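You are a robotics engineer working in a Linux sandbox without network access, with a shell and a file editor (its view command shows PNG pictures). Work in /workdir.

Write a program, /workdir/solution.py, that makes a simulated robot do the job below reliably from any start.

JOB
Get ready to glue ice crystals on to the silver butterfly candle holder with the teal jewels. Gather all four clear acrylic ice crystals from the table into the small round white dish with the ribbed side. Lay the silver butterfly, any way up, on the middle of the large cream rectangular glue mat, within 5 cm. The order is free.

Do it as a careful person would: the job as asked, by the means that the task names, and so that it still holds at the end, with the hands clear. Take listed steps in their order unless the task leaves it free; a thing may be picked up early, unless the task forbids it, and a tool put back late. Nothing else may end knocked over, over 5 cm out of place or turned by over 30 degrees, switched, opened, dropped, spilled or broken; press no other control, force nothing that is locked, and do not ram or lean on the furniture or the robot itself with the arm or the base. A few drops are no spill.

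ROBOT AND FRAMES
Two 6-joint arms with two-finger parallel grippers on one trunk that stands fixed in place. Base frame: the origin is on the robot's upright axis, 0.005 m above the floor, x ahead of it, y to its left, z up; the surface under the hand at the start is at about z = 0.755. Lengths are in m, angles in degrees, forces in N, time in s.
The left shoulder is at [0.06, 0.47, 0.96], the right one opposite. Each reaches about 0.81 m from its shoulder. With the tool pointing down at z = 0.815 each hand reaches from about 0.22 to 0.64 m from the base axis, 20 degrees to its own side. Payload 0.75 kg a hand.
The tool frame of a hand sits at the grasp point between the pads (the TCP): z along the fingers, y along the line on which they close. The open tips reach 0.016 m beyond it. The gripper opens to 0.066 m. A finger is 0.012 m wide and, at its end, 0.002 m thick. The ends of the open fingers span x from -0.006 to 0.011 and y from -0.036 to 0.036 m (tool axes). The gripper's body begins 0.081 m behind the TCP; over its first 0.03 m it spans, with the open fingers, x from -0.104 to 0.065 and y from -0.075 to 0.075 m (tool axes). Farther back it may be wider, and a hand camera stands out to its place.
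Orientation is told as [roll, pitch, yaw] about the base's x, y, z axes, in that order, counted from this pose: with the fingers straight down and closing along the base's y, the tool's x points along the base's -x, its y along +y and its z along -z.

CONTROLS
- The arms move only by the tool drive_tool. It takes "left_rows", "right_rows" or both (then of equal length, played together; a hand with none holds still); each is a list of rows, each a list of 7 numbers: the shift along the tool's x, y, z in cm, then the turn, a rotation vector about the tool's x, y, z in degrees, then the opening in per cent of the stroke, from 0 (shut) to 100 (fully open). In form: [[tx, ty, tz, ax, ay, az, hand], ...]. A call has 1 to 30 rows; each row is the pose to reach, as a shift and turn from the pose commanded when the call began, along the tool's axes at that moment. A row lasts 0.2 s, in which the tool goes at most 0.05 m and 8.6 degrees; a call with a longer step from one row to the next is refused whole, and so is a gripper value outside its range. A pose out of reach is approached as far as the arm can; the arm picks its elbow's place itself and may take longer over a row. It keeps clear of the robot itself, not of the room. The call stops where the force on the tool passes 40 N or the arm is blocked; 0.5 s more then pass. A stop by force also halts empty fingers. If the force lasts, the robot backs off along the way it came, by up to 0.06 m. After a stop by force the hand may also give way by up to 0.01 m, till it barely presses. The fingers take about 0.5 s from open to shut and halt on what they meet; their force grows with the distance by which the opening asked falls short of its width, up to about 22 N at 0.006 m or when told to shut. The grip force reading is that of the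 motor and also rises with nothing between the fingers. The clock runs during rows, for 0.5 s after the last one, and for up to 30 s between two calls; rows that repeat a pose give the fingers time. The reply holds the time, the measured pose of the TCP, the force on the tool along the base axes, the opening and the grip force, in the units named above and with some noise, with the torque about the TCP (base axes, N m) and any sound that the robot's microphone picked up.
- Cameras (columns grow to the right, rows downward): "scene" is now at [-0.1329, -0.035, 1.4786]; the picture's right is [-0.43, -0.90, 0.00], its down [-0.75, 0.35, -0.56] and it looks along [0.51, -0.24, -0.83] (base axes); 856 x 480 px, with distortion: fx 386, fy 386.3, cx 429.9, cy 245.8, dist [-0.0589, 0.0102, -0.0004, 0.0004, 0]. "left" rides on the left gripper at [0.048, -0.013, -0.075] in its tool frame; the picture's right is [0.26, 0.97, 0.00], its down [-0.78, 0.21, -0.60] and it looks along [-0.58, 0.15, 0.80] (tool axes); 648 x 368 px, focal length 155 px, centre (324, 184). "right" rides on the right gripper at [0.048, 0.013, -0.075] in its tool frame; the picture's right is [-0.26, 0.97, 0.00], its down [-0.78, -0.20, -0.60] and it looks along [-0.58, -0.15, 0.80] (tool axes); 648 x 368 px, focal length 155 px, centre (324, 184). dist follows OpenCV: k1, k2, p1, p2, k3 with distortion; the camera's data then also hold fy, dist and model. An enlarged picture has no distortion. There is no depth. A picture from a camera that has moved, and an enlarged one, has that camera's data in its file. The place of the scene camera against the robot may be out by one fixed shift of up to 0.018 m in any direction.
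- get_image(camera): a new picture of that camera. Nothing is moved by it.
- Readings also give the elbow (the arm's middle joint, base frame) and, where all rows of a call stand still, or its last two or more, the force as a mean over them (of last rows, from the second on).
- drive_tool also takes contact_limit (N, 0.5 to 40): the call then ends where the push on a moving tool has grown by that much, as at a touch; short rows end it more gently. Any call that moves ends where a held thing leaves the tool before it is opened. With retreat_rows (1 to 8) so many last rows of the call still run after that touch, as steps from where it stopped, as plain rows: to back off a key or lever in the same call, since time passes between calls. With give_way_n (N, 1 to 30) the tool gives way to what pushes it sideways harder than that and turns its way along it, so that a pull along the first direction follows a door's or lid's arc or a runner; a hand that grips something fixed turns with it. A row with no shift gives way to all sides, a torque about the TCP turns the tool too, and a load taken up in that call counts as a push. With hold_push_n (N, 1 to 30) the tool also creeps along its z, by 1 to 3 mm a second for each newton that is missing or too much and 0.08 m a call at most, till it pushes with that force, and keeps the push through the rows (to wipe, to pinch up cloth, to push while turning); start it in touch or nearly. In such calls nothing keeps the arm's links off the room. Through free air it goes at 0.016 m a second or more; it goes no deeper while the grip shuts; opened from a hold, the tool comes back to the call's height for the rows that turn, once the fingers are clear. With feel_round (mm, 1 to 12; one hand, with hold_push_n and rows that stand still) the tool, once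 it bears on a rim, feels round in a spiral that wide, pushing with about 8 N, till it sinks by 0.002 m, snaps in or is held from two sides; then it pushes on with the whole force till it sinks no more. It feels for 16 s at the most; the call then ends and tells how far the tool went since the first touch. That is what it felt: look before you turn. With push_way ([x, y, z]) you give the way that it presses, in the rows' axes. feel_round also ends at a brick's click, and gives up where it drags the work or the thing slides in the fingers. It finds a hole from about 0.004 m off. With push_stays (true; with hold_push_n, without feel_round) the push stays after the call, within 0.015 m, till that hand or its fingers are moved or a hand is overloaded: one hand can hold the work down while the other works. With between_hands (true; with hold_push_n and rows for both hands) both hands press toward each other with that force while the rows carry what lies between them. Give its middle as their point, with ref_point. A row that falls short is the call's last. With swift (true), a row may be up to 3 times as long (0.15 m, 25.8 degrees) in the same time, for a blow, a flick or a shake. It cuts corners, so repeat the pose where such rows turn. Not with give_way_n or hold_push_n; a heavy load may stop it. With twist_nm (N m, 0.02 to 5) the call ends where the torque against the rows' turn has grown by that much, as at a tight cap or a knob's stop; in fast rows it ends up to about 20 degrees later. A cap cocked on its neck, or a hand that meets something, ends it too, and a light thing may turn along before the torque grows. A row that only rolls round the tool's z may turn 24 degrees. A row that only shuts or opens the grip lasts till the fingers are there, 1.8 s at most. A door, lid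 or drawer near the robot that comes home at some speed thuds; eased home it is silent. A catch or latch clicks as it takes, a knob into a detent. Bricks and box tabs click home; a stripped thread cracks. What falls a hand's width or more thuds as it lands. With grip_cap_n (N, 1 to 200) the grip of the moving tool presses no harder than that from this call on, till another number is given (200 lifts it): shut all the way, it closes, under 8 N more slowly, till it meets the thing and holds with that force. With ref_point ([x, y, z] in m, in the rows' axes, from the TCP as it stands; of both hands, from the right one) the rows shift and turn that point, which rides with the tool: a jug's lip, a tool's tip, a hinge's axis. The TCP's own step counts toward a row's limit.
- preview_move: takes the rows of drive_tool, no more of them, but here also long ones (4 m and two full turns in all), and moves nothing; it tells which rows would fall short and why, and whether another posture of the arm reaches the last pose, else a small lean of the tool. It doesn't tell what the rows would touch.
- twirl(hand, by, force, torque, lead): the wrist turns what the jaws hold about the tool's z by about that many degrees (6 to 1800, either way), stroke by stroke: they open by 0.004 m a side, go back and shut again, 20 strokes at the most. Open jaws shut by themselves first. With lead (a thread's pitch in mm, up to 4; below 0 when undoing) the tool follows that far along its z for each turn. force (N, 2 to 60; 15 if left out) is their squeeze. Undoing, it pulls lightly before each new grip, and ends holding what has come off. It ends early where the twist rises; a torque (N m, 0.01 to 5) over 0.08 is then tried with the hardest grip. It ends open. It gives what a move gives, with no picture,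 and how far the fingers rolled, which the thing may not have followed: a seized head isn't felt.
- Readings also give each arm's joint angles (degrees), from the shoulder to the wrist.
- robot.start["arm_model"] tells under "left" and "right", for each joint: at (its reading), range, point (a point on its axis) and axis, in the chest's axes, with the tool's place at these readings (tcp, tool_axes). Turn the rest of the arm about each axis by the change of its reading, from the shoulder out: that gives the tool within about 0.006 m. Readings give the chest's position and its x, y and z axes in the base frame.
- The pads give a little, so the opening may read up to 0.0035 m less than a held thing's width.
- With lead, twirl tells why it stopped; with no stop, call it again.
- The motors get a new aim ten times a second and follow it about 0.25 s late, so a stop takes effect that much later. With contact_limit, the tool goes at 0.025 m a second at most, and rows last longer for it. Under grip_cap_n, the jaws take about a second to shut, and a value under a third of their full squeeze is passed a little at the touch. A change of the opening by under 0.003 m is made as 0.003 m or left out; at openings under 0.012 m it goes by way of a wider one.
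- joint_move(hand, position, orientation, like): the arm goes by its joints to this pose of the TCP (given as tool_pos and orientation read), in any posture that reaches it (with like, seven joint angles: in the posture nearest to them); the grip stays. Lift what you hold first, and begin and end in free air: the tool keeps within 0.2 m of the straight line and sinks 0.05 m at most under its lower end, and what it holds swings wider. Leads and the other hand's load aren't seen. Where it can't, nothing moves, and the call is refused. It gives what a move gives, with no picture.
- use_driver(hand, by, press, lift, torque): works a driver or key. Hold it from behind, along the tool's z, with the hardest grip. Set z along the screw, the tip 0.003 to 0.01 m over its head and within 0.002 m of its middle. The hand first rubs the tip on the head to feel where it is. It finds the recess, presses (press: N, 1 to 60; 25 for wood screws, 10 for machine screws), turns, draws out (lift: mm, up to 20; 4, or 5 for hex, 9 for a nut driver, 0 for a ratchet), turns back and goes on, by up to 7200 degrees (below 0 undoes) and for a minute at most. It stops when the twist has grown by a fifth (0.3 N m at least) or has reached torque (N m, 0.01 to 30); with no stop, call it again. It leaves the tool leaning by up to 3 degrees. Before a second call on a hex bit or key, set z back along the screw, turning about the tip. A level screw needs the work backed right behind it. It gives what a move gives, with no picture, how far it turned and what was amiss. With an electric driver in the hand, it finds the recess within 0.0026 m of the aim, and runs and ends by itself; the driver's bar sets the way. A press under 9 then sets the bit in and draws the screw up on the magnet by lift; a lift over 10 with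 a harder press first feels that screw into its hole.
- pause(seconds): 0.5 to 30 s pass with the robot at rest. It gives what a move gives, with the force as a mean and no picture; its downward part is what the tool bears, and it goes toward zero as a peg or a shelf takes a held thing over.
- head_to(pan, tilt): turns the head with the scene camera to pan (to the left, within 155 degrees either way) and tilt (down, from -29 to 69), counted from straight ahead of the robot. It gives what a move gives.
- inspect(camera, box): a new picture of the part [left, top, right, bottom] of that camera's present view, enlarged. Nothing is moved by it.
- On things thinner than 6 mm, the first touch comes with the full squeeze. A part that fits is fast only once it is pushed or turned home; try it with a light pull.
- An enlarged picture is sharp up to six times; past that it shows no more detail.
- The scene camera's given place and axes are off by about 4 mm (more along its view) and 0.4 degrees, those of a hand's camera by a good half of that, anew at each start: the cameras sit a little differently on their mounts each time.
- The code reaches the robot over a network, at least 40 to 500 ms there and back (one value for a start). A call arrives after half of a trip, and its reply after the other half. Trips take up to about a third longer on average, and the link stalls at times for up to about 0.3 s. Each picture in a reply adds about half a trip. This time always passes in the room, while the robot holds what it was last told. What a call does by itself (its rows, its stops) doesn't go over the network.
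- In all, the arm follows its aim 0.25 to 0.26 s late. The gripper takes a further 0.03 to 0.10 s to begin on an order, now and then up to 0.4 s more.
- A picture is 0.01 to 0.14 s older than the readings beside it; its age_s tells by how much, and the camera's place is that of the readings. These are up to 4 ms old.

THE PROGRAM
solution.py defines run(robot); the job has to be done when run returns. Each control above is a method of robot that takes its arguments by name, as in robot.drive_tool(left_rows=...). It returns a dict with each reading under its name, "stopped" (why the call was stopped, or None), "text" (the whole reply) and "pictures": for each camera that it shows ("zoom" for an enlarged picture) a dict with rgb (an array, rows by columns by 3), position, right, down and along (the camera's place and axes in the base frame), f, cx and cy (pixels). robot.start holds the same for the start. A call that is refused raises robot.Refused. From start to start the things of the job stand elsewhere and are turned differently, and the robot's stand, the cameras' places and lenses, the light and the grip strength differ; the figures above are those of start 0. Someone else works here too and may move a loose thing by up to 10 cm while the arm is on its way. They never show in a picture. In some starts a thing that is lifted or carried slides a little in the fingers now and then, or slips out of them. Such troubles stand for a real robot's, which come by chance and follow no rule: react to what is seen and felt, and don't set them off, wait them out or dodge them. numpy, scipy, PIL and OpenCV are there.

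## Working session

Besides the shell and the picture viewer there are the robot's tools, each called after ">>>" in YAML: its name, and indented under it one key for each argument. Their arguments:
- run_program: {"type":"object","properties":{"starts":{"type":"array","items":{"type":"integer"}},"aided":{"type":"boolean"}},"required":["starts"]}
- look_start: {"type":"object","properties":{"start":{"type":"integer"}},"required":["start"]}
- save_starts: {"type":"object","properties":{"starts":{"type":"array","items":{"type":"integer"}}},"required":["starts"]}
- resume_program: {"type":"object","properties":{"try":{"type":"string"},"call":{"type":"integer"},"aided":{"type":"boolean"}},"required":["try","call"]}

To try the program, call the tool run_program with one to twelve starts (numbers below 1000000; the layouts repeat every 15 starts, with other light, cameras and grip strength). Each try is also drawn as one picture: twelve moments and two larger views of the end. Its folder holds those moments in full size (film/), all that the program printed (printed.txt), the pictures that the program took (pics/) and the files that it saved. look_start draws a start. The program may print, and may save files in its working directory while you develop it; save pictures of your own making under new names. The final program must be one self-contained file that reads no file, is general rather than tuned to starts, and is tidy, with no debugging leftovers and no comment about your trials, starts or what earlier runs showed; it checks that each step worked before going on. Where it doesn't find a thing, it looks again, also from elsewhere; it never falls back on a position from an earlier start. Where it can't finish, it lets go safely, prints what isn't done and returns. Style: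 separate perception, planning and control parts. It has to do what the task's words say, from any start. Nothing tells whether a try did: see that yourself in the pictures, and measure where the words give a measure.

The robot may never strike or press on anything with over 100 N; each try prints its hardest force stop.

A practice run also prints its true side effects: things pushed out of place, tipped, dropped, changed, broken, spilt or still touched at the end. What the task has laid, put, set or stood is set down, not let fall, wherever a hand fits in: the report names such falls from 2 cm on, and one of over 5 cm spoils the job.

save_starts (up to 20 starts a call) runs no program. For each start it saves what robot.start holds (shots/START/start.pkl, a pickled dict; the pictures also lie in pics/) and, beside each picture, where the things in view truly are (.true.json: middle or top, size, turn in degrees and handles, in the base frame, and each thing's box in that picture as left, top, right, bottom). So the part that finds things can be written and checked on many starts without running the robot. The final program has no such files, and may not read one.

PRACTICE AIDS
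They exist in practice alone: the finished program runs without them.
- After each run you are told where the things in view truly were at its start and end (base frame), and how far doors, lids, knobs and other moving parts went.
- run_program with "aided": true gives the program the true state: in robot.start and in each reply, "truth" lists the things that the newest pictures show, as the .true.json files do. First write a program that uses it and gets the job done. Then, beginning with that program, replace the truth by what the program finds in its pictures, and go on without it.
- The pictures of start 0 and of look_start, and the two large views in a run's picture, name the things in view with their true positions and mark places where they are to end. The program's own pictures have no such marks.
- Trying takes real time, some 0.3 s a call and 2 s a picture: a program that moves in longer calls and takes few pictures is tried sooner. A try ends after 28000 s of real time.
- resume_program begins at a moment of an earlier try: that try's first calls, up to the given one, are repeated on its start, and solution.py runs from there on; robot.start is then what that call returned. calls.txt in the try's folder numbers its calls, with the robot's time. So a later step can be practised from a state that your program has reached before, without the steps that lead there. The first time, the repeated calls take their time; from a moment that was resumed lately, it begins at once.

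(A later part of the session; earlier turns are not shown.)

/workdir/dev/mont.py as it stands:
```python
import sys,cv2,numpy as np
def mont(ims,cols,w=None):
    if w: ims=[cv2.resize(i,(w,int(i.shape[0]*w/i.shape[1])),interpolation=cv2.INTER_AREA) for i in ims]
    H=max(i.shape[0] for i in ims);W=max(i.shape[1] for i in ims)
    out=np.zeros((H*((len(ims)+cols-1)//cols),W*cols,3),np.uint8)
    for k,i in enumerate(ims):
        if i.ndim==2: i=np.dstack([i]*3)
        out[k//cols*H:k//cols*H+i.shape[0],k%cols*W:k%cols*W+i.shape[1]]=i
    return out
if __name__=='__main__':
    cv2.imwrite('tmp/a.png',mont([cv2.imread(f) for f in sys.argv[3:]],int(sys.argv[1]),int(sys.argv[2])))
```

```bash
cd /workdir && cat src/20_planning.py
```

```text
# ----------------------------------------------------------------------------------------------
# Planning
# ----------------------------------------------------------------------------------------------

CRYSTAL_SEAT = FINGERTIP - [0, 0, 0.005]
CRYSTAL_OPENING = 0.046
PINCH_OPENING = 0.026
TRAVEL_HEIGHT = 0.115


class Linkage:
    """One arm's geometry. Its joints are the waist, the upper arm's angle from the vertical,
    the elbow's bend, the forearm's roll, the wrist's pitch and the wrist's roll."""
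    LIMITS = np.radians([[-165, -45, 39, -110, 12, -150], [165, 79, 152, 110, 122, 150]])
    EASY = np.radians([[-150, -20, 65, -20, 35, -30], [150, 60, 135, 20, 105, 30]])

    def __init__(self, model, chest):
        points = np.array([model["point"][joint] for joint in (1, 3, 5)] + [model["tcp"]], float)
        self.shoulder = points[0] + chest
        self.lengths = np.linalg.norm(np.diff(points, axis=0), axis=1)

    def pose(self, joints):
        upper_arm = about_z(joints[0]) @ about_y(joints[1])
        forearm = upper_arm @ about_y(joints[2])
        hand = forearm @ about_z(joints[3]) @ about_y(joints[4]) @ about_z(joints[5])
        links = np.array([upper_arm[:, 2], forearm[:, 2], hand[:, 2]])
        return Pose(self.shoulder + self.lengths @ links, hand)

    def joints(self, pose):
        upper, fore, hand = self.lengths
        wrist = pose.position - hand * pose.axes[:, 2] - self.shoulder
        cosine = (wrist @ wrist - upper ** 2 - fore ** 2) / (2 * upper * fore)
        bend = np.arccos(np.clip(cosine, -1, 1))
        raised = (np.arctan2(np.hypot(*wrist[:2]), wrist[2])
                  - np.arctan2(fore * np.sin(bend), upper + fore * np.cos(bend)))
        rest = (about_z(heading(wrist)) @ about_y(raised + bend)).T @ pose.axes
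        return np.array([heading(wrist), raised, bend, heading(rest[:, 2]),
                         np.arccos(np.clip(rest[2, 2], -1, 1)), np.arctan2(rest[2, 1], -rest[2, 0])])

    def strain(self, pose):
        """0 for an easy posture, 1 for each joint at its limit, infinite beyond."""
        shares = np.maximum((self.joints(pose) - self.EASY) / (self.LIMITS - self.EASY), 0)
        wrist = pose.place_of([0, 0, -self.lengths[2]])
        if shares.max() > 1 or flat_distance(wrist, self.shoulder) < 0.15:
            return np.inf
        return float(np.sum(shares ** 2))

    def polar(self, point):
        """Bearing and distance from the waist's axis, and height."""
        return np.array([heading(point - self.shoulder), flat_distance(point, self.shoulder), point[2]])

    def from_polar(self, bearing, distance, height):
        return at_height(self.shoulder + distance * about_z(bearing)[:, 0], height)

    def tucked(self, bearing, distance=0.25):
        """A pose high above the table's things in which the waist can swing."""
        return Pose(self.from_polar(bearing, distance, 1.02), about_z(bearing) @ about_y(np.pi))

    def arc(self, start, end, share):
        """A pose on the way from start to end round the waist."""
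        def mix(measure, a, b):
            return (1 - share) * measure(a) + share * measure(b)

        return Pose(self.from_polar(*mix(self.polar, start.position, end.position)),
                    self.pose(mix(self.joints, start, end)).axes)


def hand_points(opening):
    """Points on the fingers and on the front of the gripper's body, in the tool frame."""
    fingers = [FINGERTIP + [edge * FINGERTIP_WIDTH / 2 + taper * back,
                            side * (opening / 2 + outer * (0.002 + 0.25 * back)), -back]
               for back in np.arange(0, 0.08, 0.01) for side in (-1, 1) for outer in (0, 1)
               for edge, taper in ((-1, -0.2), (1, 0.32))]
    body = product(np.linspace(-0.104, 0.065, 6), np.linspace(-0.075, 0.075, 5), [-0.081])
    return np.vstack([fingers, list(body)])


class Obstacles:
    """The things to keep clear of, as upright cylinders, and the robot's own platform."""

    def __init__(self, dish=None, butterfly=None, crystals=(), clutter=()):
        cylinders = [[*c.position + CRYSTAL_HEIGHT / 2 * UP, CRYSTAL_RADIUS] for c in crystals]
        cylinders += [[*point, 0.0] for point in clutter]
        if dish:
            cylinders.append([*dish.rim, DISH_RADIUS])
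        if butterfly:
            cylinders += [[*point, 0.012] for point in butterfly.place_of(BUTTERFLY_HULL[::2])]
        self.cylinders = np.reshape(cylinders, (-1, 4))

    def clearance(self, points):
        gaps = np.maximum(flat_distance(points[:, None], self.cylinders) - self.cylinders[:, 3],
                          points[:, None, 2] - self.cylinders[:, 2])
        return min(gaps.min(initial=1.0), (np.abs(points) - PLATFORM_CORNER).max(axis=1).min())

    def crowding(self, points):
        """A cost that sets in at 15 mm of clearance and grows steeply."""
        return 6 * max(1 - self.clearance(points) / 0.015, 0) ** 2


@dataclass
class Choice:
    cost: float
    pose: Pose
    path: list = None


def cheapest(choices, limit=15):
    best = min(filter(None, choices), key=lambda choice: choice.cost, default=None)
    return best if best and best.cost < limit else None


def seated(axes, point):
    """The hand pose with these axes that has the point between the ends of its fingers."""
    return Pose(point - axes @ CRYSTAL_SEAT, axes)


def drawn_back(pose, rise):
    """The pose that is higher by rise, drawn partly back along the fingers."""
    way = UP - pose.axes[:, 2]
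    return pose.shifted(rise * way / way[2])


def level_holds(linkage, point, twists=range(-90, 91, 10), leans=range(-24, 43, 6)):
    """Reachable ways to hold a crystal at a point with the jaws closing level."""
    bearing = heading(point - linkage.shoulder)
    for twist, lean in product(np.radians(twists), np.radians(leans)):
        pose = seated(about_z(bearing + twist) @ about_y(np.pi - lean), point)
        farther = pose.shifted(0.006 * about_z(bearing)[:, 0])
        strain = max(linkage.strain(pose), linkage.strain(drawn_back(farther, 0.03)))
        if np.isfinite(strain):
            yield Choice(strain + (lean / 0.5) ** 2, pose)


def plan_crystal_grasp(linkage, scene, crystal):
    """A grasp across the crystal's narrow side with room for the fingers."""
    others = [c for c in scene.crystals if flat_distance(c.position, crystal.position) > 0.016]
    obstacles = Obstacles(scene.dish, scene.butterfly, others, crystal.position + crystal.clutter)
    hand = hand_points(CRYSTAL_OPENING)
    narrowest = min(map(crystal.width_along, circle(36)))
    return cheapest(Choice(hold.cost + obstacles.crowding(hold.pose.place_of(hand))
                           + (crystal.width_along(hold.pose.axes[:, 1]) - narrowest) / 0.003, hold.pose)
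                    for hold in level_holds(linkage, crystal.position))


def dish_seat(dish, axes, number):
    """Where a crystal goes in the dish: the crystals spread over the floor while leaning
    fingers stay clear of the rim."""
    across = unit(at_height(axes[:, 1], 0))
    ahead = np.cross(across, UP)
    lean = axes[:, 2] @ ahead
    spread = 0.011 * max(1 - 1.6 * abs(lean), 0) * (-1) ** number
    return (dish.rim + (0.022 * lean + spread) * ahead + 0.003 * (-1) ** (number // 2) * across
            + (DISH_FLOOR + CRYSTAL_HEIGHT / 2 - DISH_HEIGHT) * UP)


def plan_crystal_release(linkage, scene):
    """The most upright way to hold a crystal in the dish."""
    obstacles, hand = Obstacles(butterfly=scene.butterfly), hand_points(CRYSTAL_OPENING)
    outward = unit(at_height(scene.dish.rim - linkage.shoulder, 0))
    holds = level_holds(linkage, scene.dish.rim + 0.01 * outward - 0.01 * UP, range(-40, 41, 20))
    return cheapest(Choice(hold.cost + obstacles.crowding(hold.pose.place_of(hand)), hold.pose)
                    for hold in holds)


def plan_crystal_relay(giver, taker, scene):
    """Where one arm can put a crystal down on bare table for the other arm."""
    usable = (scene.room > 0.035) & (flat_distance(scene.spots, scene.dish.rim) > 0.1)
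    for linkage in (giver, taker):
        usable &= flat_distance(scene.spots, linkage.shoulder) < 0.7
    for crystal in scene.crystals:
        usable &= flat_distance(scene.spots, crystal.position) > 0.06
    if scene.mat:
        usable &= scene.mat.distance(scene.spots) > 0.035
    obstacles, hand = Obstacles(scene.dish, scene.butterfly), hand_points(CRYSTAL_OPENING)
    choices = []
    for spot in scene.spots[usable] + CRYSTAL_HEIGHT / 2 * UP:
        give, take = (cheapest(Choice(h.cost + obstacles.crowding(h.pose.place_of(hand)), h.pose)
                               for h in level_holds(linkage, spot, [0])) for linkage in (giver, taker))
        if give and take:
            choices.append(Choice(give.cost + take.cost, give.pose))
    return cheapest(choices)


def foot_pinches():
    """Hand poses in the butterfly's frame that pinch its round foot by the faces, on either
    side of the body, where the foot stands out farthest beyond the wings."""
    site = np.radians(26)
    for side, slant, face in product((-1, 1), np.radians(range(0, 71, 7)), (-1, 1)):
        z, y = -about_z(side * slant)[:, 0], face * UP
        axes = np.stack([np.cross(y, z), y, z], axis=1)
        radius = FOOT_RADIUS - 0.010 + FINGERTIP_WIDTH / 2 * abs(np.sin(slant - site))
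        yield Choice((slant - site) ** 2,
                     Pose(radius * about_z(side * site)[:, 0] - axes @ FINGERTIP, axes))


FOOT_PINCHES = list(foot_pinches())


def backed_off(pose, distance):
    return pose.shifted(-distance * pose.axes[:, 2])


def reachable_pinches(linkage, scene, butterfly):
    """The pinches that an arm can make, easiest first."""
    obstacles, hand = Obstacles(scene.dish), hand_points(PINCH_OPENING)
    outward = unit(at_height(butterfly.position - linkage.shoulder, 0))
    choices = []
    for pinch in FOOT_PINCHES:
        pose = butterfly @ pinch.pose
        strain = linkage.strain(pose.shifted(0.005 * outward))
        if np.isfinite(strain) and pose.place_of(hand)[:, 2].min() > scene.table + 0.025:
            choices.append(Choice(pinch.cost + strain + obstacles.crowding(pose.place_of(hand)),
                                  pinch.pose))
    return sorted(choices, key=lambda choice: choice.cost)


def laid_at(butterfly, spot, turn):
    """The butterfly as it rests now, turned about the vertical and moved over a spot."""
    axes = about_z(turn) @ butterfly.axes
    return Butterfly(at_height(spot, butterfly.middle[2]) - axes @ BUTTERFLY_MIDDLE, axes)


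def plan_carry(linkage, scene, butterfly, pinch, spot, turn):
    """A low way for the hand that takes the butterfly round the dish, or else over it."""
    start, end = butterfly @ pinch, laid_at(butterfly, spot, turn) @ pinch
    load = np.vstack([hand_points(0), pinch.inverse().place_of(BUTTERFLY_HULL)])
    obstacles = Obstacles(scene.dish)
    aside = np.cross(UP, unit(end.position - start.position + 1e-9))
    first, last = linkage.polar(start.position), linkage.polar(end.position)
    choices = []
    for lift, bulge in product((0.03, 0.075), (0, -0.03, 0.03, -0.06, 0.06, -0.1, 0.1)):
        path = [Pose(linkage.from_polar(*first + share * (last - first)) + lift * UP
                     + bulge * np.sin(np.pi * share) * aside, about_z(share * turn) @ start.axes)
                for share in np.linspace(0, 1, 13)]
        strain = max(map(linkage.strain, path))
        if np.isfinite(strain) and all(obstacles.clearance(p.place_of(load)) > 0.022 for p in path):
            choices.append(Choice(strain + 40 * lift + 10 * abs(bulge), end, path))
    return cheapest(choices)


def laying_places(linkage, linkages, scene, butterfly, pinch):
    """Spots and turns for the butterfly with their costs: the mat's middle if the arm gets
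    there, else places from where it can be picked up again and taken the rest of the way."""
    middle = scene.mat.middle
    inward = unit(at_height(linkage.shoulder - middle, 0))
    turns = np.radians(np.arange(-150, 151, 10))

    def reachable(spot):
        for turn in turns:
            strain = linkage.strain((laid_at(butterfly, spot, turn) @ pinch).shifted(0.03 * UP))
            if np.isfinite(strain):
                yield strain + 0.2 * turn ** 2, spot, turn

    yield [(cost + 60 * short, spot, turn) for short in (0, 0.012)
           for cost, spot, turn in reachable(middle + short * inward)]
    spots = scene.spots[(scene.room > 0.08) & (flat_distance(scene.spots, middle) < 0.25)]
    distances = flat_distance(spots, linkage.shoulder)
    relays = []
    for reach in np.arange(0.5, 0.75, 0.03):
        ring = spots[np.abs(distances - reach) < 0.015]
        for nearest in ring[np.argsort(flat_distance(ring, middle))[:1]]:
            for cost, spot, turn in reachable(nearest):
                laid = laid_at(butterfly, spot, turn)
                onward = cheapest(choice for taker in linkages
                                  if flat_distance(taker.shoulder, middle) < 0.7
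                                  for choice in reachable_pinches(taker, scene, laid))
                if onward:
                    relays.append((4 + cost + onward.cost, spot, turn))
    yield relays


def plan_laying(linkage, linkages, scene, butterfly, pinch):
    """Where to take the pinched butterfly, and by which way."""
    for places in laying_places(linkage, linkages, scene, butterfly, pinch):
        choices = []
        for cost, spot, turn in sorted(places, key=lambda place: place[0])[:8]:
            carry = plan_carry(linkage, scene, butterfly, pinch, spot, turn)
            choices.append(carry and replace(carry, cost=cost + carry.cost))
        if any(choices):
            return cheapest(choices, np.inf)
    return None


def plan_pinch(linkage, linkages, scene, butterfly):
    """The pinch, in the butterfly's frame, that is best for both taking it and laying it down."""
    choices = []
    for pinch in reachable_pinches(linkage, scene, butterfly)[:5]:
        laying = plan_laying(linkage, linkages, scene, butterfly, pinch.pose)
        choices.append(laying and replace(pinch, cost=pinch.cost + laying.cost))
    return cheapest(choices, 30)
```

```bash
cd /workdir && cat src/30_control.py src/40_job.py
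```

```text
# ----------------------------------------------------------------------------------------------
# Control
# ----------------------------------------------------------------------------------------------

def enlarge(robot, camera, wide, pixel, zoom):
    """A new picture of the part of a camera's wide view round a pixel."""
    half = wide.size / (2 * zoom)
    middle = np.clip(pixel, half, wide.size - half)
    box = [int(round(edge)) for edge in (*middle - half, *middle + half)]
    return Picture.from_reply(robot.inspect(camera=camera, box=box)["pictures"]["zoom"])


class Head:
    """The scene camera. Its given place is corrected by what the hands find."""
    ZOOM = 4

    def __init__(self, robot):
        self.robot = robot
        self.home = self.gaze = tuple(robot.start["head pan, tilt"])
        self.correction = np.zeros(3)

    def turn(self, pan_degrees):
        gaze = (self.home[0] + pan_degrees, self.home[1])
        if gaze != self.gaze:
            self.robot.head_to(pan=float(np.clip(gaze[0], -150, 150)), tilt=gaze[1])
            self.gaze = gaze

    def map_table(self, table, wanted):
        """An overhead picture, a millimetre a pixel, of the bright surfaces where wanted(points)
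        holds; None if there are none in view."""
        corrected = Pose(self.correction, np.eye(3))
        reply = self.robot.get_image(camera="scene")
        wide = Picture.from_reply(reply["pictures"]["scene"]).carried_by(corrected)
        pixels = np.array(list(product(*(np.arange(4.0, n, 8) for n in wide.size))))
        points, grey = wide.on_level(pixels, table), sample(wide.rgb.min(axis=2), pixels)
        chosen = wanted(points) & (grey > 0.55 * np.percentile(grey, 90))
        if chosen.sum() < 30:
            return None
        half = wide.size / (2 * self.ZOOM)
        middles = product(*(np.linspace(h, n - h, self.ZOOM + 1) for h, n in zip(half, wide.size)))
        tiles = [enlarge(self.robot, "scene", wide, middle, self.ZOOM).carried_by(corrected)
                 for middle in middles
                 if np.all(np.abs(pixels[chosen] - middle) < 0.82 * half, axis=1).sum() > 2]
        margin = np.array([0.05, 0.05, 0])
        return stitch(wide, tiles, points[chosen].min(axis=0) - margin,
                      points[chosen].max(axis=0) + margin, 0.001)


class Arm:
    """One soft arm with its gripper and camera. Commands lead the wanted pose by what gravity
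    and friction take in each joint, and the readings close the rest."""
    ROW_SHIFT, ROW_TURN, ROWS = 0.047, np.radians(8), 30

    def __init__(self, robot, side):
        self.robot, self.side = robot, side
        self.linkage = Linkage(robot.start["arm_model"][side], robot.start["chest position"])
        self.read(robot.start)
        self.command, self.in_step = self.pose, False
        self.opening, self.squeeze = FULL_OPENING, 200
        self.ways, self.trim = np.zeros(6), np.zeros(6)
        self.lens = Picture.from_reply(robot.start["pictures"][side]).carried_by(self.pose.inverse())
        self.mount_errors = []

    def read(self, reply):
        self.reading = {key: reply[f"{self.side}_{key}"]
                        for key in ("tool_pos", "orientation", "joint angles", "grip_width")}
        turn = Rotation.from_euler("xyz", self.reading["orientation"], degrees=True).as_matrix()
        self.pose = Pose(np.array(self.reading["tool_pos"], float), turn @ about_y(np.pi))
        self.width = self.reading["grip_width"]

    def look(self, point, radius):
        """A picture from the hand's camera that shows this far round a point."""
        wide = self.lens.carried_by(self.pose)
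        pixels = wide.project(point + radius * circle(12))
        zoom = np.clip(np.min(wide.size / np.ptp(pixels, axis=0)), 1.1, 4)
        middle = (pixels.min(axis=0) + pixels.max(axis=0)) / 2
        picture = enlarge(self.robot, self.side, wide, middle, zoom)
        if self.width > 0.04:
            error = find_mount_error(picture.carried_by(self.pose.inverse()), self.width)
            self.mount_errors += [] if error is None else [error]
            note("  mount", error is not None and error * 1000)  #DEV
        error = np.median(self.mount_errors or [np.zeros(3)], axis=0)
        return replace(picture, position=picture.position + self.pose.axes @ error)

    def lead(self, joints):
        """How far each joint's command has to be ahead of where the joint is to go."""
        load = np.sin(joints[1]) + 0.5 * np.sin(joints[1] + joints[2])
        sag = [0, 0.35 + 0.98 * load, 0.35, 0, 0, 0]
        friction = np.array([0.17, 0.67 + 0.53 * load, 0.5, 0, 0.2, 0])
        return np.radians(0.88 * self.ways * friction - sag) + self.trim

    def send(self, commands):
        """Play commanded poses as rows, in as many calls as it takes."""
        steps = []
        for start, end in zip([self.command] + commands, commands):
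            count = self.steps_between(start, end, self.ROW_SHIFT, self.ROW_TURN)
            steps += [start.toward(end, (k + 1) / count) for k in range(count)]
        for first in range(0, len(steps), self.ROWS):
            part, base = steps[first:first + self.ROWS], self.command
            rows = [np.r_[100 * base.inverse().place_of(pose.position), np.degrees(base.turn_to(pose)),
                          100 * self.opening / FULL_OPENING].tolist() for pose in part]
            reply = self.robot.drive_tool(**{f"{self.side}_rows": rows}, grip_cap_n=self.squeeze)
            self.read(reply)
            self.command = part[-1]
            if reply["stopped"]:
                self.command, self.in_step = self.pose, False
                raise Setback(f"the {self.side} arm stopped: {reply['stopped']}")

    @staticmethod
    def steps_between(start, end, shift, turn):
        return int(max(np.linalg.norm(end.position - start.position) / shift,
                       np.linalg.norm(start.turn_to(end)) / turn)) + 1

    def get_in_step(self):
        """Rows are relative, so an absolute move tells again which pose is commanded."""
        pose, reading = self.pose, self.reading
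        try:
            reply = self.robot.joint_move(hand=self.side, position=list(reading["tool_pos"]),
                                          orientation=list(reading["orientation"]),
                                          like=list(reading["joint angles"]))
        except self.robot.Refused:
            return
        self.read(reply)
        self.command, self.in_step = pose, not reply["stopped"]
        self.ways, self.trim = np.zeros(6), np.zeros(6)

    def follow(self, poses):
        joints, commands = self.linkage.joints(self.pose), []
        for pose in poses:
            wanted = self.linkage.joints(pose)
            moving = np.abs(wanted - joints) > 0.001
            self.ways = np.where(moving, np.sign(wanted - joints), self.ways)
            joints = np.where(moving, wanted, joints)
            commands.append(self.linkage.pose(wanted + self.lead(wanted)))
        self.send(commands + commands[-1:])

    def glide(self, way, count):
        """Follow way(share) from 0 to 1, starting and ending gently."""
        self.follow([way((1 - np.cos(np.pi * (k + 1) / count)) / 2) for k in range(count)])

    def swing(self, goal, pace=0.03):
        """Go to a distant pose round the waist; pace is the mean length of a row."""
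        start, self.trim = self.pose, np.zeros(6)
        self.glide(lambda share: self.linkage.arc(start, goal, share),
                   self.steps_between(start, goal, pace, 3 * pace))

    def travel(self, path, pace):
        """Go along closely spaced poses."""
        def way(share):
            index = min(int(share * (len(path) - 1)), len(path) - 2)
            return path[index].toward(path[index + 1], share * (len(path) - 1) - index)

        self.trim = np.zeros(6)
        self.glide(way, self.steps_between(path[0], path[-1], pace, 4 * pace) + 2)

    def move(self, goal, tolerance=0.003):
        """Go straight to a nearby pose and make up for what is missing."""
        start = self.pose
        self.glide(lambda share: start.toward(goal, share),
                   self.steps_between(start, goal, 0.012, 0.08))
        errs = [goal.position - self.pose.position]  #DEV
        for _ in range(4):
            if np.linalg.norm(goal.position - self.pose.position) < tolerance:
                break
            missing = (self.linkage.joints(Pose(goal.position, self.pose.axes))
                       - self.linkage.joints(self.pose))
            self.trim = np.clip(self.trim + 0.9 * missing, -0.02, 0.02)
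            self.follow([goal])
            errs.append(goal.position - self.pose.position)  #DEV
        note("   move", self.side, goal.position, "q", np.degrees(self.linkage.joints(goal)).round(), "errs", (np.array(errs) * 1000).round(1).tolist(), "rot", np.degrees(self.pose.turn_to(goal)).round(1))  #DEV
        if np.linalg.norm(goal.position - self.pose.position) > tolerance + 0.008:
            raise Setback(f"the {self.side} hand is held up")

    def touch_down(self, start, depth):
        """Lower the hand from start in small steps till it bears on something, at most by
        depth. Tells whether it does. The steps shrink where the arm is stiffer."""
        step = 0.006 * flat_distance(start.position, self.linkage.shoulder)
        heights = [self.pose.position[2]]
        while heights[0] - step * (len(heights) - 1) > start.position[2] - depth:
            self.follow([Pose(at_height(start.position, heights[0] - step * len(heights)), start.axes)])
            heights.append(self.pose.position[2])
            if len(heights) > 2 and heights[-3] - heights[-1] < 0.7 * step:
                note("   touch", step, (-np.diff(heights) * 1000).round(1), self.pose.position)  #DEV
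                return True
        note("   no touch", step, (-np.diff(heights) * 1000).round(1), self.pose.position)  #DEV
        return False

    def grip(self, opening, squeeze=200):
        self.opening, self.squeeze = float(np.clip(opening, 0, FULL_OPENING)), squeeze
        self.send([self.command] * 3)
        note("   grip", opening, self.width)  #DEV

    def rise_to(self, height):
        """Draw the hand up out of whatever is round it."""
        if height > self.pose.position[2] + 0.005:
            start, goal = self.pose, drawn_back(self.pose, height - self.pose.position[2])
            self.glide(lambda share: start.toward(goal, share),
                       self.steps_between(start, goal, 0.02, 0.08))

    def tuck(self, bearing, distance=0.25):
        """Draw the hand in along its bearing, then swing it; so it sweeps over nothing tall."""
        goal = self.linkage.tucked(bearing, distance)
        if np.linalg.norm(goal.position - self.pose.position) < 0.03:
            return
        stations = [self.linkage.tucked(self.linkage.polar(self.pose.position)[0]),
                    self.linkage.tucked(bearing), goal]
        for station in stations:
            if np.linalg.norm(station.position - self.pose.position) > 0.03:
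                self.swing(station)
            if not self.in_step:
                self.get_in_step()


# ----------------------------------------------------------------------------------------------
# The job
# ----------------------------------------------------------------------------------------------

class Job:
    # Bearing (degrees, outward) and distance of the hand nearest the view, and the head's pan.
    VIEWPOINTS = [(90, 0.25, 0), (155, 0.45, 0), (-65, 0.45, 0), (90, 0.25, 35), (90, 0.25, -35)]
    CLEAR_SIGHTING = 0.3

    def __init__(self, robot):
        self.robot = robot
        self.head = Head(robot)
        self.arms = [Arm(robot, "left"), Arm(robot, "right")]
        self.linkages = [arm.linkage for arm in self.arms]
        self.scene = Scene(NOMINAL_TABLE)
        self.fresh = False
        self.corrections, self.tables, self.dismissed = [], [], []
        self.gathered = 0
        self.butterfly_laid = False

    # Looking

    def park(self, bearing_degrees=90, distance=0.25):
        """Take both hands out of the scene camera's view."""
        for arm, outward in zip(self.arms, (1, -1)):
            in_view = outward * self.head.home[0] > 0
            bearing, reach = (bearing_degrees, distance) if in_view else (90, 0.25)
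            arm.rise_to(self.scene.table + TRAVEL_HEIGHT)
            arm.tuck(outward * np.radians(bearing), reach)

    def survey(self, complete, with_crystals):
        """Map the table anew, from one viewpoint after another till complete(scene) holds."""
        def within_reach(points):
            return np.min([flat_distance(points, link.shoulder) for link in self.linkages], axis=0) < 0.85

        scene = Scene(self.scene.table)
        for bearing, distance, pan in self.VIEWPOINTS:
            self.park(bearing, distance)
            self.head.turn(pan)
            view = self.head.map_table(scene.table, within_reach)
            if view:
                scene.read(view, with_crystals)
                scene.crystals = [c for c in scene.crystals if not self.is_dismissed(c)]
                note_scene(scene, view)  #DEV
            if complete(scene):
                break
        self.scene, self.fresh = scene, True
        self.park()

    def is_dismissed(self, crystal):
        """Whether the hand has twice found nothing to take at this place."""
        return sum(flat_distance(crystal.position, spot + self.head.correction) < 0.015
                   for spot in self.dismissed) >= 2

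    def align(self, mapped, found, table):
        """Shift the map so that it agrees with where the hands find things."""
        self.tables.append(table)
        measured = self.head.correction + found - mapped
        if flat_distance(measured, np.zeros(2)) < 0.045:
            self.corrections.append(measured)
        correction = at_height(np.median(self.corrections or [np.zeros(3)], axis=0),
                               np.median(self.tables) - NOMINAL_TABLE)
        self.scene.shift(correction - self.head.correction)
        self.head.correction = correction
        note(" align", measured, table, correction)  #DEV

    # Moving

    def approach(self, arm, pose):
        """Bring an empty hand to a pose from above, with the other arm out of the way."""
        level = self.scene.table + TRAVEL_HEIGHT
        for other, outward in zip(self.arms, (1, -1)):
            other.rise_to(level)
            if other is not arm:
                other.tuck(outward * np.pi / 2)
        above = drawn_back(pose, max(level - pose.position[2], 0))
        if arm.pose.position[2] > level + 0.08:
            arm.tuck(arm.linkage.polar(above.position)[0])
        arm.opening = FULL_OPENING
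        arm.swing(above)
        arm.move(pose, 0.008)

    def choose_arm(self, plan):
        """The arm for which plan(arm) is cheapest, with that plan."""
        plans = [(arm, choice) for arm in self.arms if (choice := plan(arm))]
        return min(plans, key=lambda pair: pair[1].cost, default=(None, None))

    def let_go(self):
        """Set down whatever a hand still holds, open it and lift it clear."""
        for arm in self.arms:
            try:
                if arm.opening == 0:
                    arm.touch_down(arm.pose, arm.pose.position[2] - self.scene.table - 0.015)
                    arm.grip(arm.width + 0.015)
                arm.rise_to(self.scene.table + TRAVEL_HEIGHT)
            except (Setback, self.robot.Refused) as setback:
                print("While letting go:", setback)

    def persist(self, step, tries):
        """Repeat a step till it reports that nothing is left to do."""
        for _ in range(tries):
            try:
                if not step():
                    return
            except (Setback, self.robot.Refused) as setback:
                print("Trying again:", setback)
                note("SETBACK", setback)  #DEV
                self.fresh = False
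                self.let_go()

    # Crystals

    def gather_next(self):
        """Take one crystal to the dish or toward it; False when there is no more to do."""
        missing = CRYSTAL_COUNT - self.gathered
        if not self.fresh or not self.scene.crystals or missing <= 0:
            self.survey(lambda scene: scene.dish and missing <= sum(
                c.score > self.CLEAR_SIGHTING for c in scene.crystals), with_crystals=True)
        if not self.scene.dish or missing <= 0:
            return False
        releases = {arm: plan_crystal_release(arm.linkage, self.scene) for arm in self.arms}
        if not any(releases.values()):
            return False

        def plan(arm):
            grasp = plan_crystal_grasp(arm.linkage, self.scene, crystal)
            return grasp and replace(grasp, cost=grasp.cost + (releases[arm].cost if releases[arm] else 3))

        for crystal in self.scene.crystals:
            arm, grasp = self.choose_arm(plan)
            if arm:
                break
        else:
            return False
        self.scene.crystals = [c for c in self.scene.crystals if c is not crystal]
        note("CRYSTAL", arm.side, crystal.position, crystal.score, grasp.cost)  #DEV
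        self.pick_crystal(arm, crystal, grasp.pose)
        if plan_crystal_release(arm.linkage, self.scene):
            self.put_in_dish(arm)
        else:
            self.put_within_reach(arm)
        return True

    def sight_crystal(self, arm, expected, radius):
        picture = arm.look(expected, radius + 0.025)
        crystal = find_crystal_near(picture, expected, radius)
        note_crystal(picture, expected, radius, crystal)  #DEV
        return crystal

    def pick_crystal(self, arm, mapped, grasp):
        self.approach(arm, drawn_back(grasp, 0.085))
        crystal = self.sight_crystal(arm, mapped.position, 0.045)
        if not crystal:
            self.dismissed.append(mapped.position - self.head.correction)
            raise Setback("no crystal where one was mapped")
        plan = plan_crystal_grasp(arm.linkage, self.scene, crystal)
        if not plan:
            raise Setback("no room to grasp a crystal")
        axes, gap = plan.pose.axes, 0.016 if self.tables else 0.028
        arm.opening = CRYSTAL_OPENING
        arm.move(drawn_back(plan.pose, 0.06), 0.008)
        crystal = self.sight_crystal(arm, crystal.position, 0.025)
        if not crystal:
            raise Setback("a crystal is gone from under the hand")
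        above = seated(axes, crystal.position + gap * UP)
        arm.move(above, 0.002)
        if not arm.touch_down(above, gap + 0.03):
            raise Setback("no table under the fingers")
        seat = arm.pose.place_of(CRYSTAL_SEAT) + 0.0015 * UP
        crystal = self.sight_crystal(arm, seat, 0.025)
        if not crystal:
            raise Setback("no crystal between the fingers")
        arm.move(seated(axes, crystal.position), 0.0012)
        arm.grip(0, squeeze=10)
        note_hold(arm)  #DEV
        if not 0.011 < arm.width < 0.031:
            arm.grip(CRYSTAL_OPENING)
            raise Setback("the fingers missed a crystal")
        self.align(mapped.position, crystal.position, seat[2] - CRYSTAL_HEIGHT / 2)
        arm.rise_to(self.scene.table + DISH_HEIGHT + 0.035)
        self.check_crystal_held(arm)

    @staticmethod
    def check_crystal_held(arm):
        if arm.width < 0.008:
            arm.grip(CRYSTAL_OPENING)
            raise Setback("a crystal slipped out")

    def sight_dish(self, arm):
        picture = arm.look(self.scene.dish.rim, 0.075)
        dish = find_dish_near(picture, self.scene.dish.rim)
        note_dish(picture, self.scene.dish.rim, dish)  #DEV
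        return dish

    def put_in_dish(self, arm):
        for _ in range(4):
            release = self.scene.dish and plan_crystal_release(arm.linkage, self.scene)
            if not release:
                raise Setback("the dish is out of reach")
            axes = release.pose.axes
            seat = dish_seat(self.scene.dish, axes, self.gathered)
            if arm.pose.position[2] > self.scene.table + 0.2:
                arm.tuck(arm.linkage.polar(seat)[0])
            arm.swing(drawn_back(seated(axes, seat), 0.058), pace=0.02)
            dish = self.sight_dish(arm)
            if dish:
                break
            self.survey(lambda scene: scene.dish, with_crystals=True)
        else:
            raise Setback("the hand's camera does not find the dish")
        self.scene.dish = replace(dish, rim=at_height(dish.rim, self.scene.dish.rim[2]))
        inside = seated(axes, dish_seat(dish, axes, self.gathered))
        arm.move(inside.shifted(0.05 * UP))
        self.check_crystal_held(arm)
        gap = 0.022 if self.gathered else 0.01
        arm.move(inside.shifted(gap * UP))
        arm.touch_down(inside.shifted(gap * UP), gap)
        self.sight_dish(arm)  #DEV
        arm.grip(arm.width + 0.008)
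        self.gathered += 1
        arm.rise_to(inside.position[2] + 0.03)
        arm.grip(arm.opening + 0.012)

    def put_within_reach(self, arm):
        taker = next(other for other in self.arms if other is not arm)
        relay = plan_crystal_relay(arm.linkage, taker.linkage, self.scene)
        if not relay:
            raise Setback("no place to pass a crystal to the other hand")
        arm.swing(drawn_back(relay.pose, 0.065), pace=0.02)
        self.check_crystal_held(arm)
        above = relay.pose.shifted(0.014 * UP)
        arm.move(above)
        arm.touch_down(above, 0.035)
        arm.grip(CRYSTAL_OPENING)
        self.scene.crystals.insert(0, Crystal(relay.pose.place_of(CRYSTAL_SEAT),
                                              CRYSTAL_RADIUS * circle(36), 1.0))

    # The butterfly

    def lay_butterfly(self):
        """Check where the butterfly lies and, unless that is the mat's middle, take it there
        or toward it; False when there is no more to do."""
        if not (self.fresh and self.scene.butterfly and self.scene.mat):
            self.survey(lambda scene: scene.butterfly and scene.mat and scene.dish, with_crystals=False)
        scene = self.scene
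        if not (scene.butterfly and scene.mat):
            return False
        off = flat_distance(scene.butterfly.middle, scene.mat.middle)
        self.butterfly_laid = off < 0.045
        note("BUTTERFLY off", off)  #DEV
        if off < 0.03:
            return False
        arm, pinch = self.choose_arm(
            lambda arm: plan_pinch(arm.linkage, self.linkages, scene, scene.butterfly))
        if not arm:
            return False
        self.fresh = self.butterfly_laid = False
        butterfly = self.pinch_butterfly(arm, pinch.pose)
        self.carry_butterfly(arm, butterfly)
        return True

    def sight_butterfly(self, arm, expected):
        picture = arm.look(expected.place_of([0.02, 0, 0.05]), 0.08)
        butterfly = find_butterfly_near(picture, expected)
        note_butterfly(picture, expected, butterfly, arm)  #DEV
        if not butterfly:
            raise Setback("the hand's camera does not find the butterfly")
        return butterfly

    def pinch_butterfly(self, arm, pinch):
        butterfly = self.scene.butterfly
        self.approach(arm, drawn_back(butterfly @ pinch, 0.06))
        butterfly = self.sight_butterfly(arm, butterfly)
        if flat_distance(butterfly.middle, self.scene.butterfly.middle) > 0.035:
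            raise Setback("the butterfly is not where it was mapped")
        arm.opening = PINCH_OPENING
        arm.move(backed_off(butterfly @ pinch, 0.028))
        butterfly = self.sight_butterfly(arm, butterfly)
        arm.move(backed_off(butterfly @ pinch, 0.006), 0.0015)
        butterfly = self.sight_butterfly(arm, butterfly)
        arm.move(butterfly @ pinch, 0.001)
        arm.grip(0, squeeze=30)
        self.sight_butterfly(arm, butterfly)  #DEV
        return butterfly

    def carry_butterfly(self, arm, butterfly):
        pinch = butterfly.inverse() @ arm.pose
        laying = plan_laying(arm.linkage, self.linkages, self.scene, butterfly, pinch)
        if not laying:
            raise Setback("no way to carry the butterfly")
        note("  laying", laying.cost, laying.pose.position, laying.path[6].position)  #DEV
        arm.move(laying.path[0], 0.005)
        self.sight_butterfly(arm, arm.pose @ pinch.inverse())
        arm.travel(laying.path, pace=0.015)
        self.sight_butterfly(arm, arm.pose @ pinch.inverse())
        above = laying.pose.shifted(0.016 * UP)
        arm.move(above)
        arm.touch_down(above, 0.04)
        self.sight_butterfly(arm, arm.pose @ pinch.inverse())  #DEV
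        arm.grip(PINCH_OPENING)
        self.sight_butterfly(arm, arm.pose @ pinch.inverse())  #DEV
        arm.rise_to(arm.pose.position[2] + 0.05)

    def report(self):
        if self.gathered < CRYSTAL_COUNT:
            print(f"Not done: only {self.gathered} of {CRYSTAL_COUNT} crystals were put in the dish.")
        if not self.butterfly_laid:
            print("Not done: the butterfly was not seen on the middle of the mat.")
        if self.gathered >= CRYSTAL_COUNT and self.butterfly_laid:
            print("Done: the crystals are in the dish and the butterfly lies on the mat.")


def run(robot):
    robot = Spy(robot)  #DEV
    job = Job(robot)
    job.persist(job.gather_next, tries=12)
    job.persist(job.lay_butterfly, tries=5)
    job.persist(job.park, tries=3)
    job.report()
```

```bash
cd /workdir && cat dev/spy.py dev/build.py dev/per.py dev/ed.py dev/plan_test.py; ls dev runs | head -100; python3 dev/build.py
```

```text
import pickle as _pk, time as _time
np.set_printoptions(suppress=True, linewidth=220, precision=4)
_S = dict(call=0, truth=[], t=0, seen=[])
def note(*a):
    with open("log.txt", "a") as f: print("[%d %.0f]" % (_S["call"], _S["t"]), *[round(float(x), 4) if isinstance(x, float) else x for x in a], file=f)
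def _keep(kind, **kw):
    _S["seen"].append(dict(kind=kind, call=_S["call"], truth=[t for t in _S["truth"] if any(k in t["name"] for k in ("crystal", "dish", "butterfly", "mat"))], **kw))
    _pk.dump(_S["seen"], open("seen.pkl", "wb"))
def _err(key, p):
    T = [np.array(t.get("centre", t.get("top"))) for t in _S["truth"] if key in t["name"]]
    return min(((p - t) * 1000 for t in T), key=np.linalg.norm).round() if T else ""
def _info(c): return " ".join(f"{k} {v:.3g}" for k, v in (c.info or {}).items())
def note_scene(s, view):
    _S["truth"] = _S.get("wide", [])
    note("SCENE", view.size, "dish", s.dish and (s.dish.rim, round(float(s.dish.score), 2), _err("bead dish", s.dish.rim)), "mat", s.mat and (s.mat.middle, round(float(s.mat.score), 2), _err("mat", s.mat.middle)), "bf", s.butterfly and (s.butterfly.middle, round(float(s.butterfly.score), 2), _err("jewelled", s.butterfly.middle)))
    for c in s.crystals[:8]: note("  c", c.position, "%.2f" % c.score, _err("crystal", c.position), _info(c))
    im = np.ascontiguousarray(np.clip(view.rgb, 0, 255).astype(np.uint8)[:, :, ::-1]); ip = lambda p: tuple(int(v) for v in view.project(p))
    for c in s.crystals: cv2.circle(im, ip(c.position), 22, (0, 0, 255), 1); cv2.putText(im, "%.2f" % c.score, ip(c.position + [.022, 0, 0]), 0, 0.7, (0, 0, 255), 2)
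    for p in s.spots: cv2.circle(im, ip(p), 1, (0, 160, 0), 1)
    for p in (s.dish and s.dish.rim, s.mat and s.mat.middle, s.butterfly and s.butterfly.middle):
        if p is not None: cv2.circle(im, ip(p), 6, (255, 0, 0), 2)
    cv2.imwrite("map%03d.jpg" % _S["call"], im)
    _keep("scene", first=_S["widecall"], position=view.position, table=s.table, corners=view.on_level([[0, 0], view.size - 1], s.table))
def note_crystal(p, e, r, c):
    note("  crystal", e, c and ((c.position - e) * 1000).round(1), c and "%.2f" % c.score, c and _err("crystal", c.position), c and _info(c)); _keep("crystal", position=p.position, expected=e, radius=r)
def note_dish(p, e, d):
    note("  dish", e, d and ((d.rim - e) * 1000).round(1), d and "%.2f" % d.score, d and _err("bead dish", d.rim)); _keep("dish", position=p.position, expected=e)
def note_hold(arm):
    p = arm.look(arm.pose.place_of(CRYSTAL_SEAT), 0.04); _keep("hold", position=p.position)
def note_butterfly(p, e, b, arm):
    b = find_butterfly_near.last; h = b.inverse() @ arm.pose
    note("  butterfly", b.middle, "%.2f" % b.score, "d", ((b.position - e.position) * 1000).round(1), np.degrees(e.turn_to(b)).round(1), _err("jewelled", b.middle), "tip", (h.place_of(FINGERTIP) * 1000).round(1), "z", h.axes[:, 2].round(2), "w", arm.width)
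    _keep("butterfly", position=p.position, expected=(e.position, e.axes), found=(b.position, b.axes), hand=(arm.pose.position, arm.pose.axes), width=arm.width)
class Spy:
    def __init__(s, r): s._r = r; s.start = r.start; s.Refused = r.Refused
    def __getattr__(s, n):
        def f(**kw):
            try: r = getattr(s._r, n)(**kw)
            except s.Refused as e: note("REFUSED", n, e); raise
            _S["call"] += 1; _S["t"] = r.get("time_s", _S["t"])
            if r.get("pictures"): _S["truth"] = r.get("truth", [])
            if n == "get_image" and kw["camera"] == "scene": _S["wide"] = _S["truth"]; _S["widecall"] = _S["call"]
            if r.get("stopped"): note("STOPPED", n, r["stopped"], r.get("left_ft_force"), r.get("right_ft_force"))
            extra = [l for l in r.get("text", "").splitlines() if any(k in l for k in ("sound", "short", "reach", "clear"))]
            if extra: note("TEXT", extra)
            return r
        return f
import glob,sys,re
src=''.join(open(f).read() for f in sorted(glob.glob('/workdir/src/*.py')))
if 'final' in sys.argv: src=''.join(l for l in src.splitlines(True) if not l.rstrip().endswith('#DEV'))
else:
    src+=open('/workdir/dev/spy.py').read()
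    for f in sys.argv[1:]: src+=open(f).read()
open('/workdir/solution.py','w').write(src); compile(src,'s','exec'); print(len(src.splitlines()),'lines')
import glob,sys,time,pickle
sys.path.insert(0,'/workdir/dev')
import data
from mont import mont
exec(''.join(open(f).read() for f in sorted(glob.glob('/workdir/src/*.py'))))
np.set_printoptions(suppress=True,linewidth=200,precision=4)
def P(f): return Picture.from_reply(data.load(f))
def T(truth,k): return [t for t in truth if k in t['name'] and 'centre' in t]
def u8(rgb): return np.ascontiguousarray(np.clip(rgb,0,255).astype(np.uint8)[:,:,::-1])
def stretch(rgb,k=700):
    l=np.log(rgb+2); return u8(128+(l-np.median(l,(0,1)))*k)
def poly(im,uv,c=(0,0,255)): cv2.polylines(im,[np.int32(np.round(uv))],True,c,1)
def txt(im,s,y=12): cv2.putText(im,s,(2,y),0,0.4,(0,255,255),1)
def files(d):
    calls=[int(l.split()[0]) for l in open(d+'/calls.txt') if l.split()[3] in('inspect','get_image')]
    F=sorted((f for f in glob.glob(d+'/pics/*.png') if '/000_' not in f),key=lambda f:int(f.split('/')[-1].split('_')[0]))
    return dict(zip(calls,F))
def seen(pattern,kind):
    for d in sorted(sum((glob.glob('/workdir/runs/'+p) for p in pattern.split()),[])):
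        try: S=pickle.load(open(d+'/seen.pkl','rb'))
        except FileNotFoundError: continue
        F=files(d)
        for e in S:
            if e['kind']==kind and e['call'] in F: yield dict(e,file=F[e['call']],tag=d.split('/')[-1].replace('start','')+':%d'%e['call'],dir=d)
def pic(e): return replace(P(e['file']),position=e['position'])
def sub(f,a,b):
    f='/workdir/src/'+f; s=open(f).read(); assert a in s,(f,a); open(f,'w').write(s.replace(a,b))
def cut(f,a,b,new):
    f='/workdir/src/'+f; s=open(f).read(); i=s.index(a); j=s.index(b,i) if b else len(s); open(f,'w').write(s[:i]+new+s[j:])
from per import *
ALL,G=pickle.load(open('tmp/all.pkl','rb'))
def scene_of(s):
    tr=ALL[s]; g=lambda k:[t for t in tr if k in t['name']]; c=lambda t:np.array(t.get('centre',t.get('top')))
    tz=g('crystal')[0]['foot_top_z'][0]; b=T(tr,'jewelled')[0]
    ax=about_z(np.radians(b['yaw']+90))@RESTING_AXES[0]; m=T(tr,'mat')[0]
    sc=Scene(tz,[Crystal(c(t),(circle(36)*np.array(t['size'])/2)@about_z(np.radians(t['yaw'])).T,1.) for t in g('crystal')],Dish(at_height(c(g('bead dish')[0]),tz+.046),1),Mat(c(m),np.radians(m['yaw']),1),Butterfly(c(b)-ax@BUTTERFLY_MIDDLE,ax,1))
    R=about_z(np.radians(b['yaw']-147)); loc=np.array(list(product(np.arange(-.36,0.05,.02),np.arange(-.5,.4,.02),[0.]))); sp=loc@R.T+at_height(c(b),tz)
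    room=np.min([loc[:,0]+.38,flat_distance(sp,sc.dish.rim)-.05,np.maximum(-.11-loc[:,0],-.07-loc[:,1]),-.04-loc[:,0],(np.abs(sp[:,:2])-[.23,.65]).max(1)],axis=0)
    sc.spots,sc.room=sp[room>.02],room[room>.02]; return sc
if __name__=='__main__':
  st=pickle.load(open('shots/0/start.pkl','rb')); L=[Linkage(st['arm_model'][k],st['chest position']) for k in('left','right')]
  lean=lambda p:round(np.degrees(np.arccos(-p.axes[2,2])))
  for g in G:
    s=g[0]; sc=scene_of(s); t0=time.time(); f=lambda c:'%.1f@%d'%(c.cost,lean(c.pose)) if c else '-'
    o=['%2d'%s,'dish','/'.join(f(plan_crystal_release(l,sc)) for l in L),'cr']+['/'.join(f(plan_crystal_grasp(l,sc,c)) for l in L) for c in sc.crystals]+['rel',f(plan_crystal_relay(*L,sc)),'| bf']
    b=sc.butterfly
    for k in range(3):
        ps=[(p,i) for i,l in enumerate(L) if (p:=plan_pinch(l,L,sc,b))]
        if not ps: o.append('NONE'); break
        p,i=min(ps,key=lambda x:x[0].cost); y=plan_laying(L[i],L,sc,b,p.pose); n=y.pose@p.pose.inverse(); tn=np.degrees(np.linalg.norm(b.turn_to(n))); b=Butterfly(n.position,n.axes); off=flat_distance(b.middle,sc.mat.middle)
        o.append('%s %.1f@%d t%d lift%.0f off%.0f;'%('LR'[i],p.cost,lean(y.pose),tn,1000*(y.path[0].position[2]-y.pose.position[2]),off*1000))
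        if off<.03: break
    print(*o,'%.0fs'%(time.time()-t0))
dev:
build.py
data.py
ed.py
kin0.py
lib0.py
mont.py
ov.py
per.py
plan_test.py
spy.py
survey0.py
t1.py
t10.py
t11.py
t12.py
t13.py
t14.py
t2.py
t3.py
t4.py
t5.py
t6.py
t7.py
t8.py
t9.py
v1.py
v2.py

runs:
002_start0
003_start1
004_start0
004_start1
004_start10
004_start11
004_start2
004_start3
004_start4
004_start5
004_start6
004_start7
004_start8
004_start9
005_start1
005_start18
005_start24
005_start26
005_start38
010_start1
010_start3
1643 lines
```

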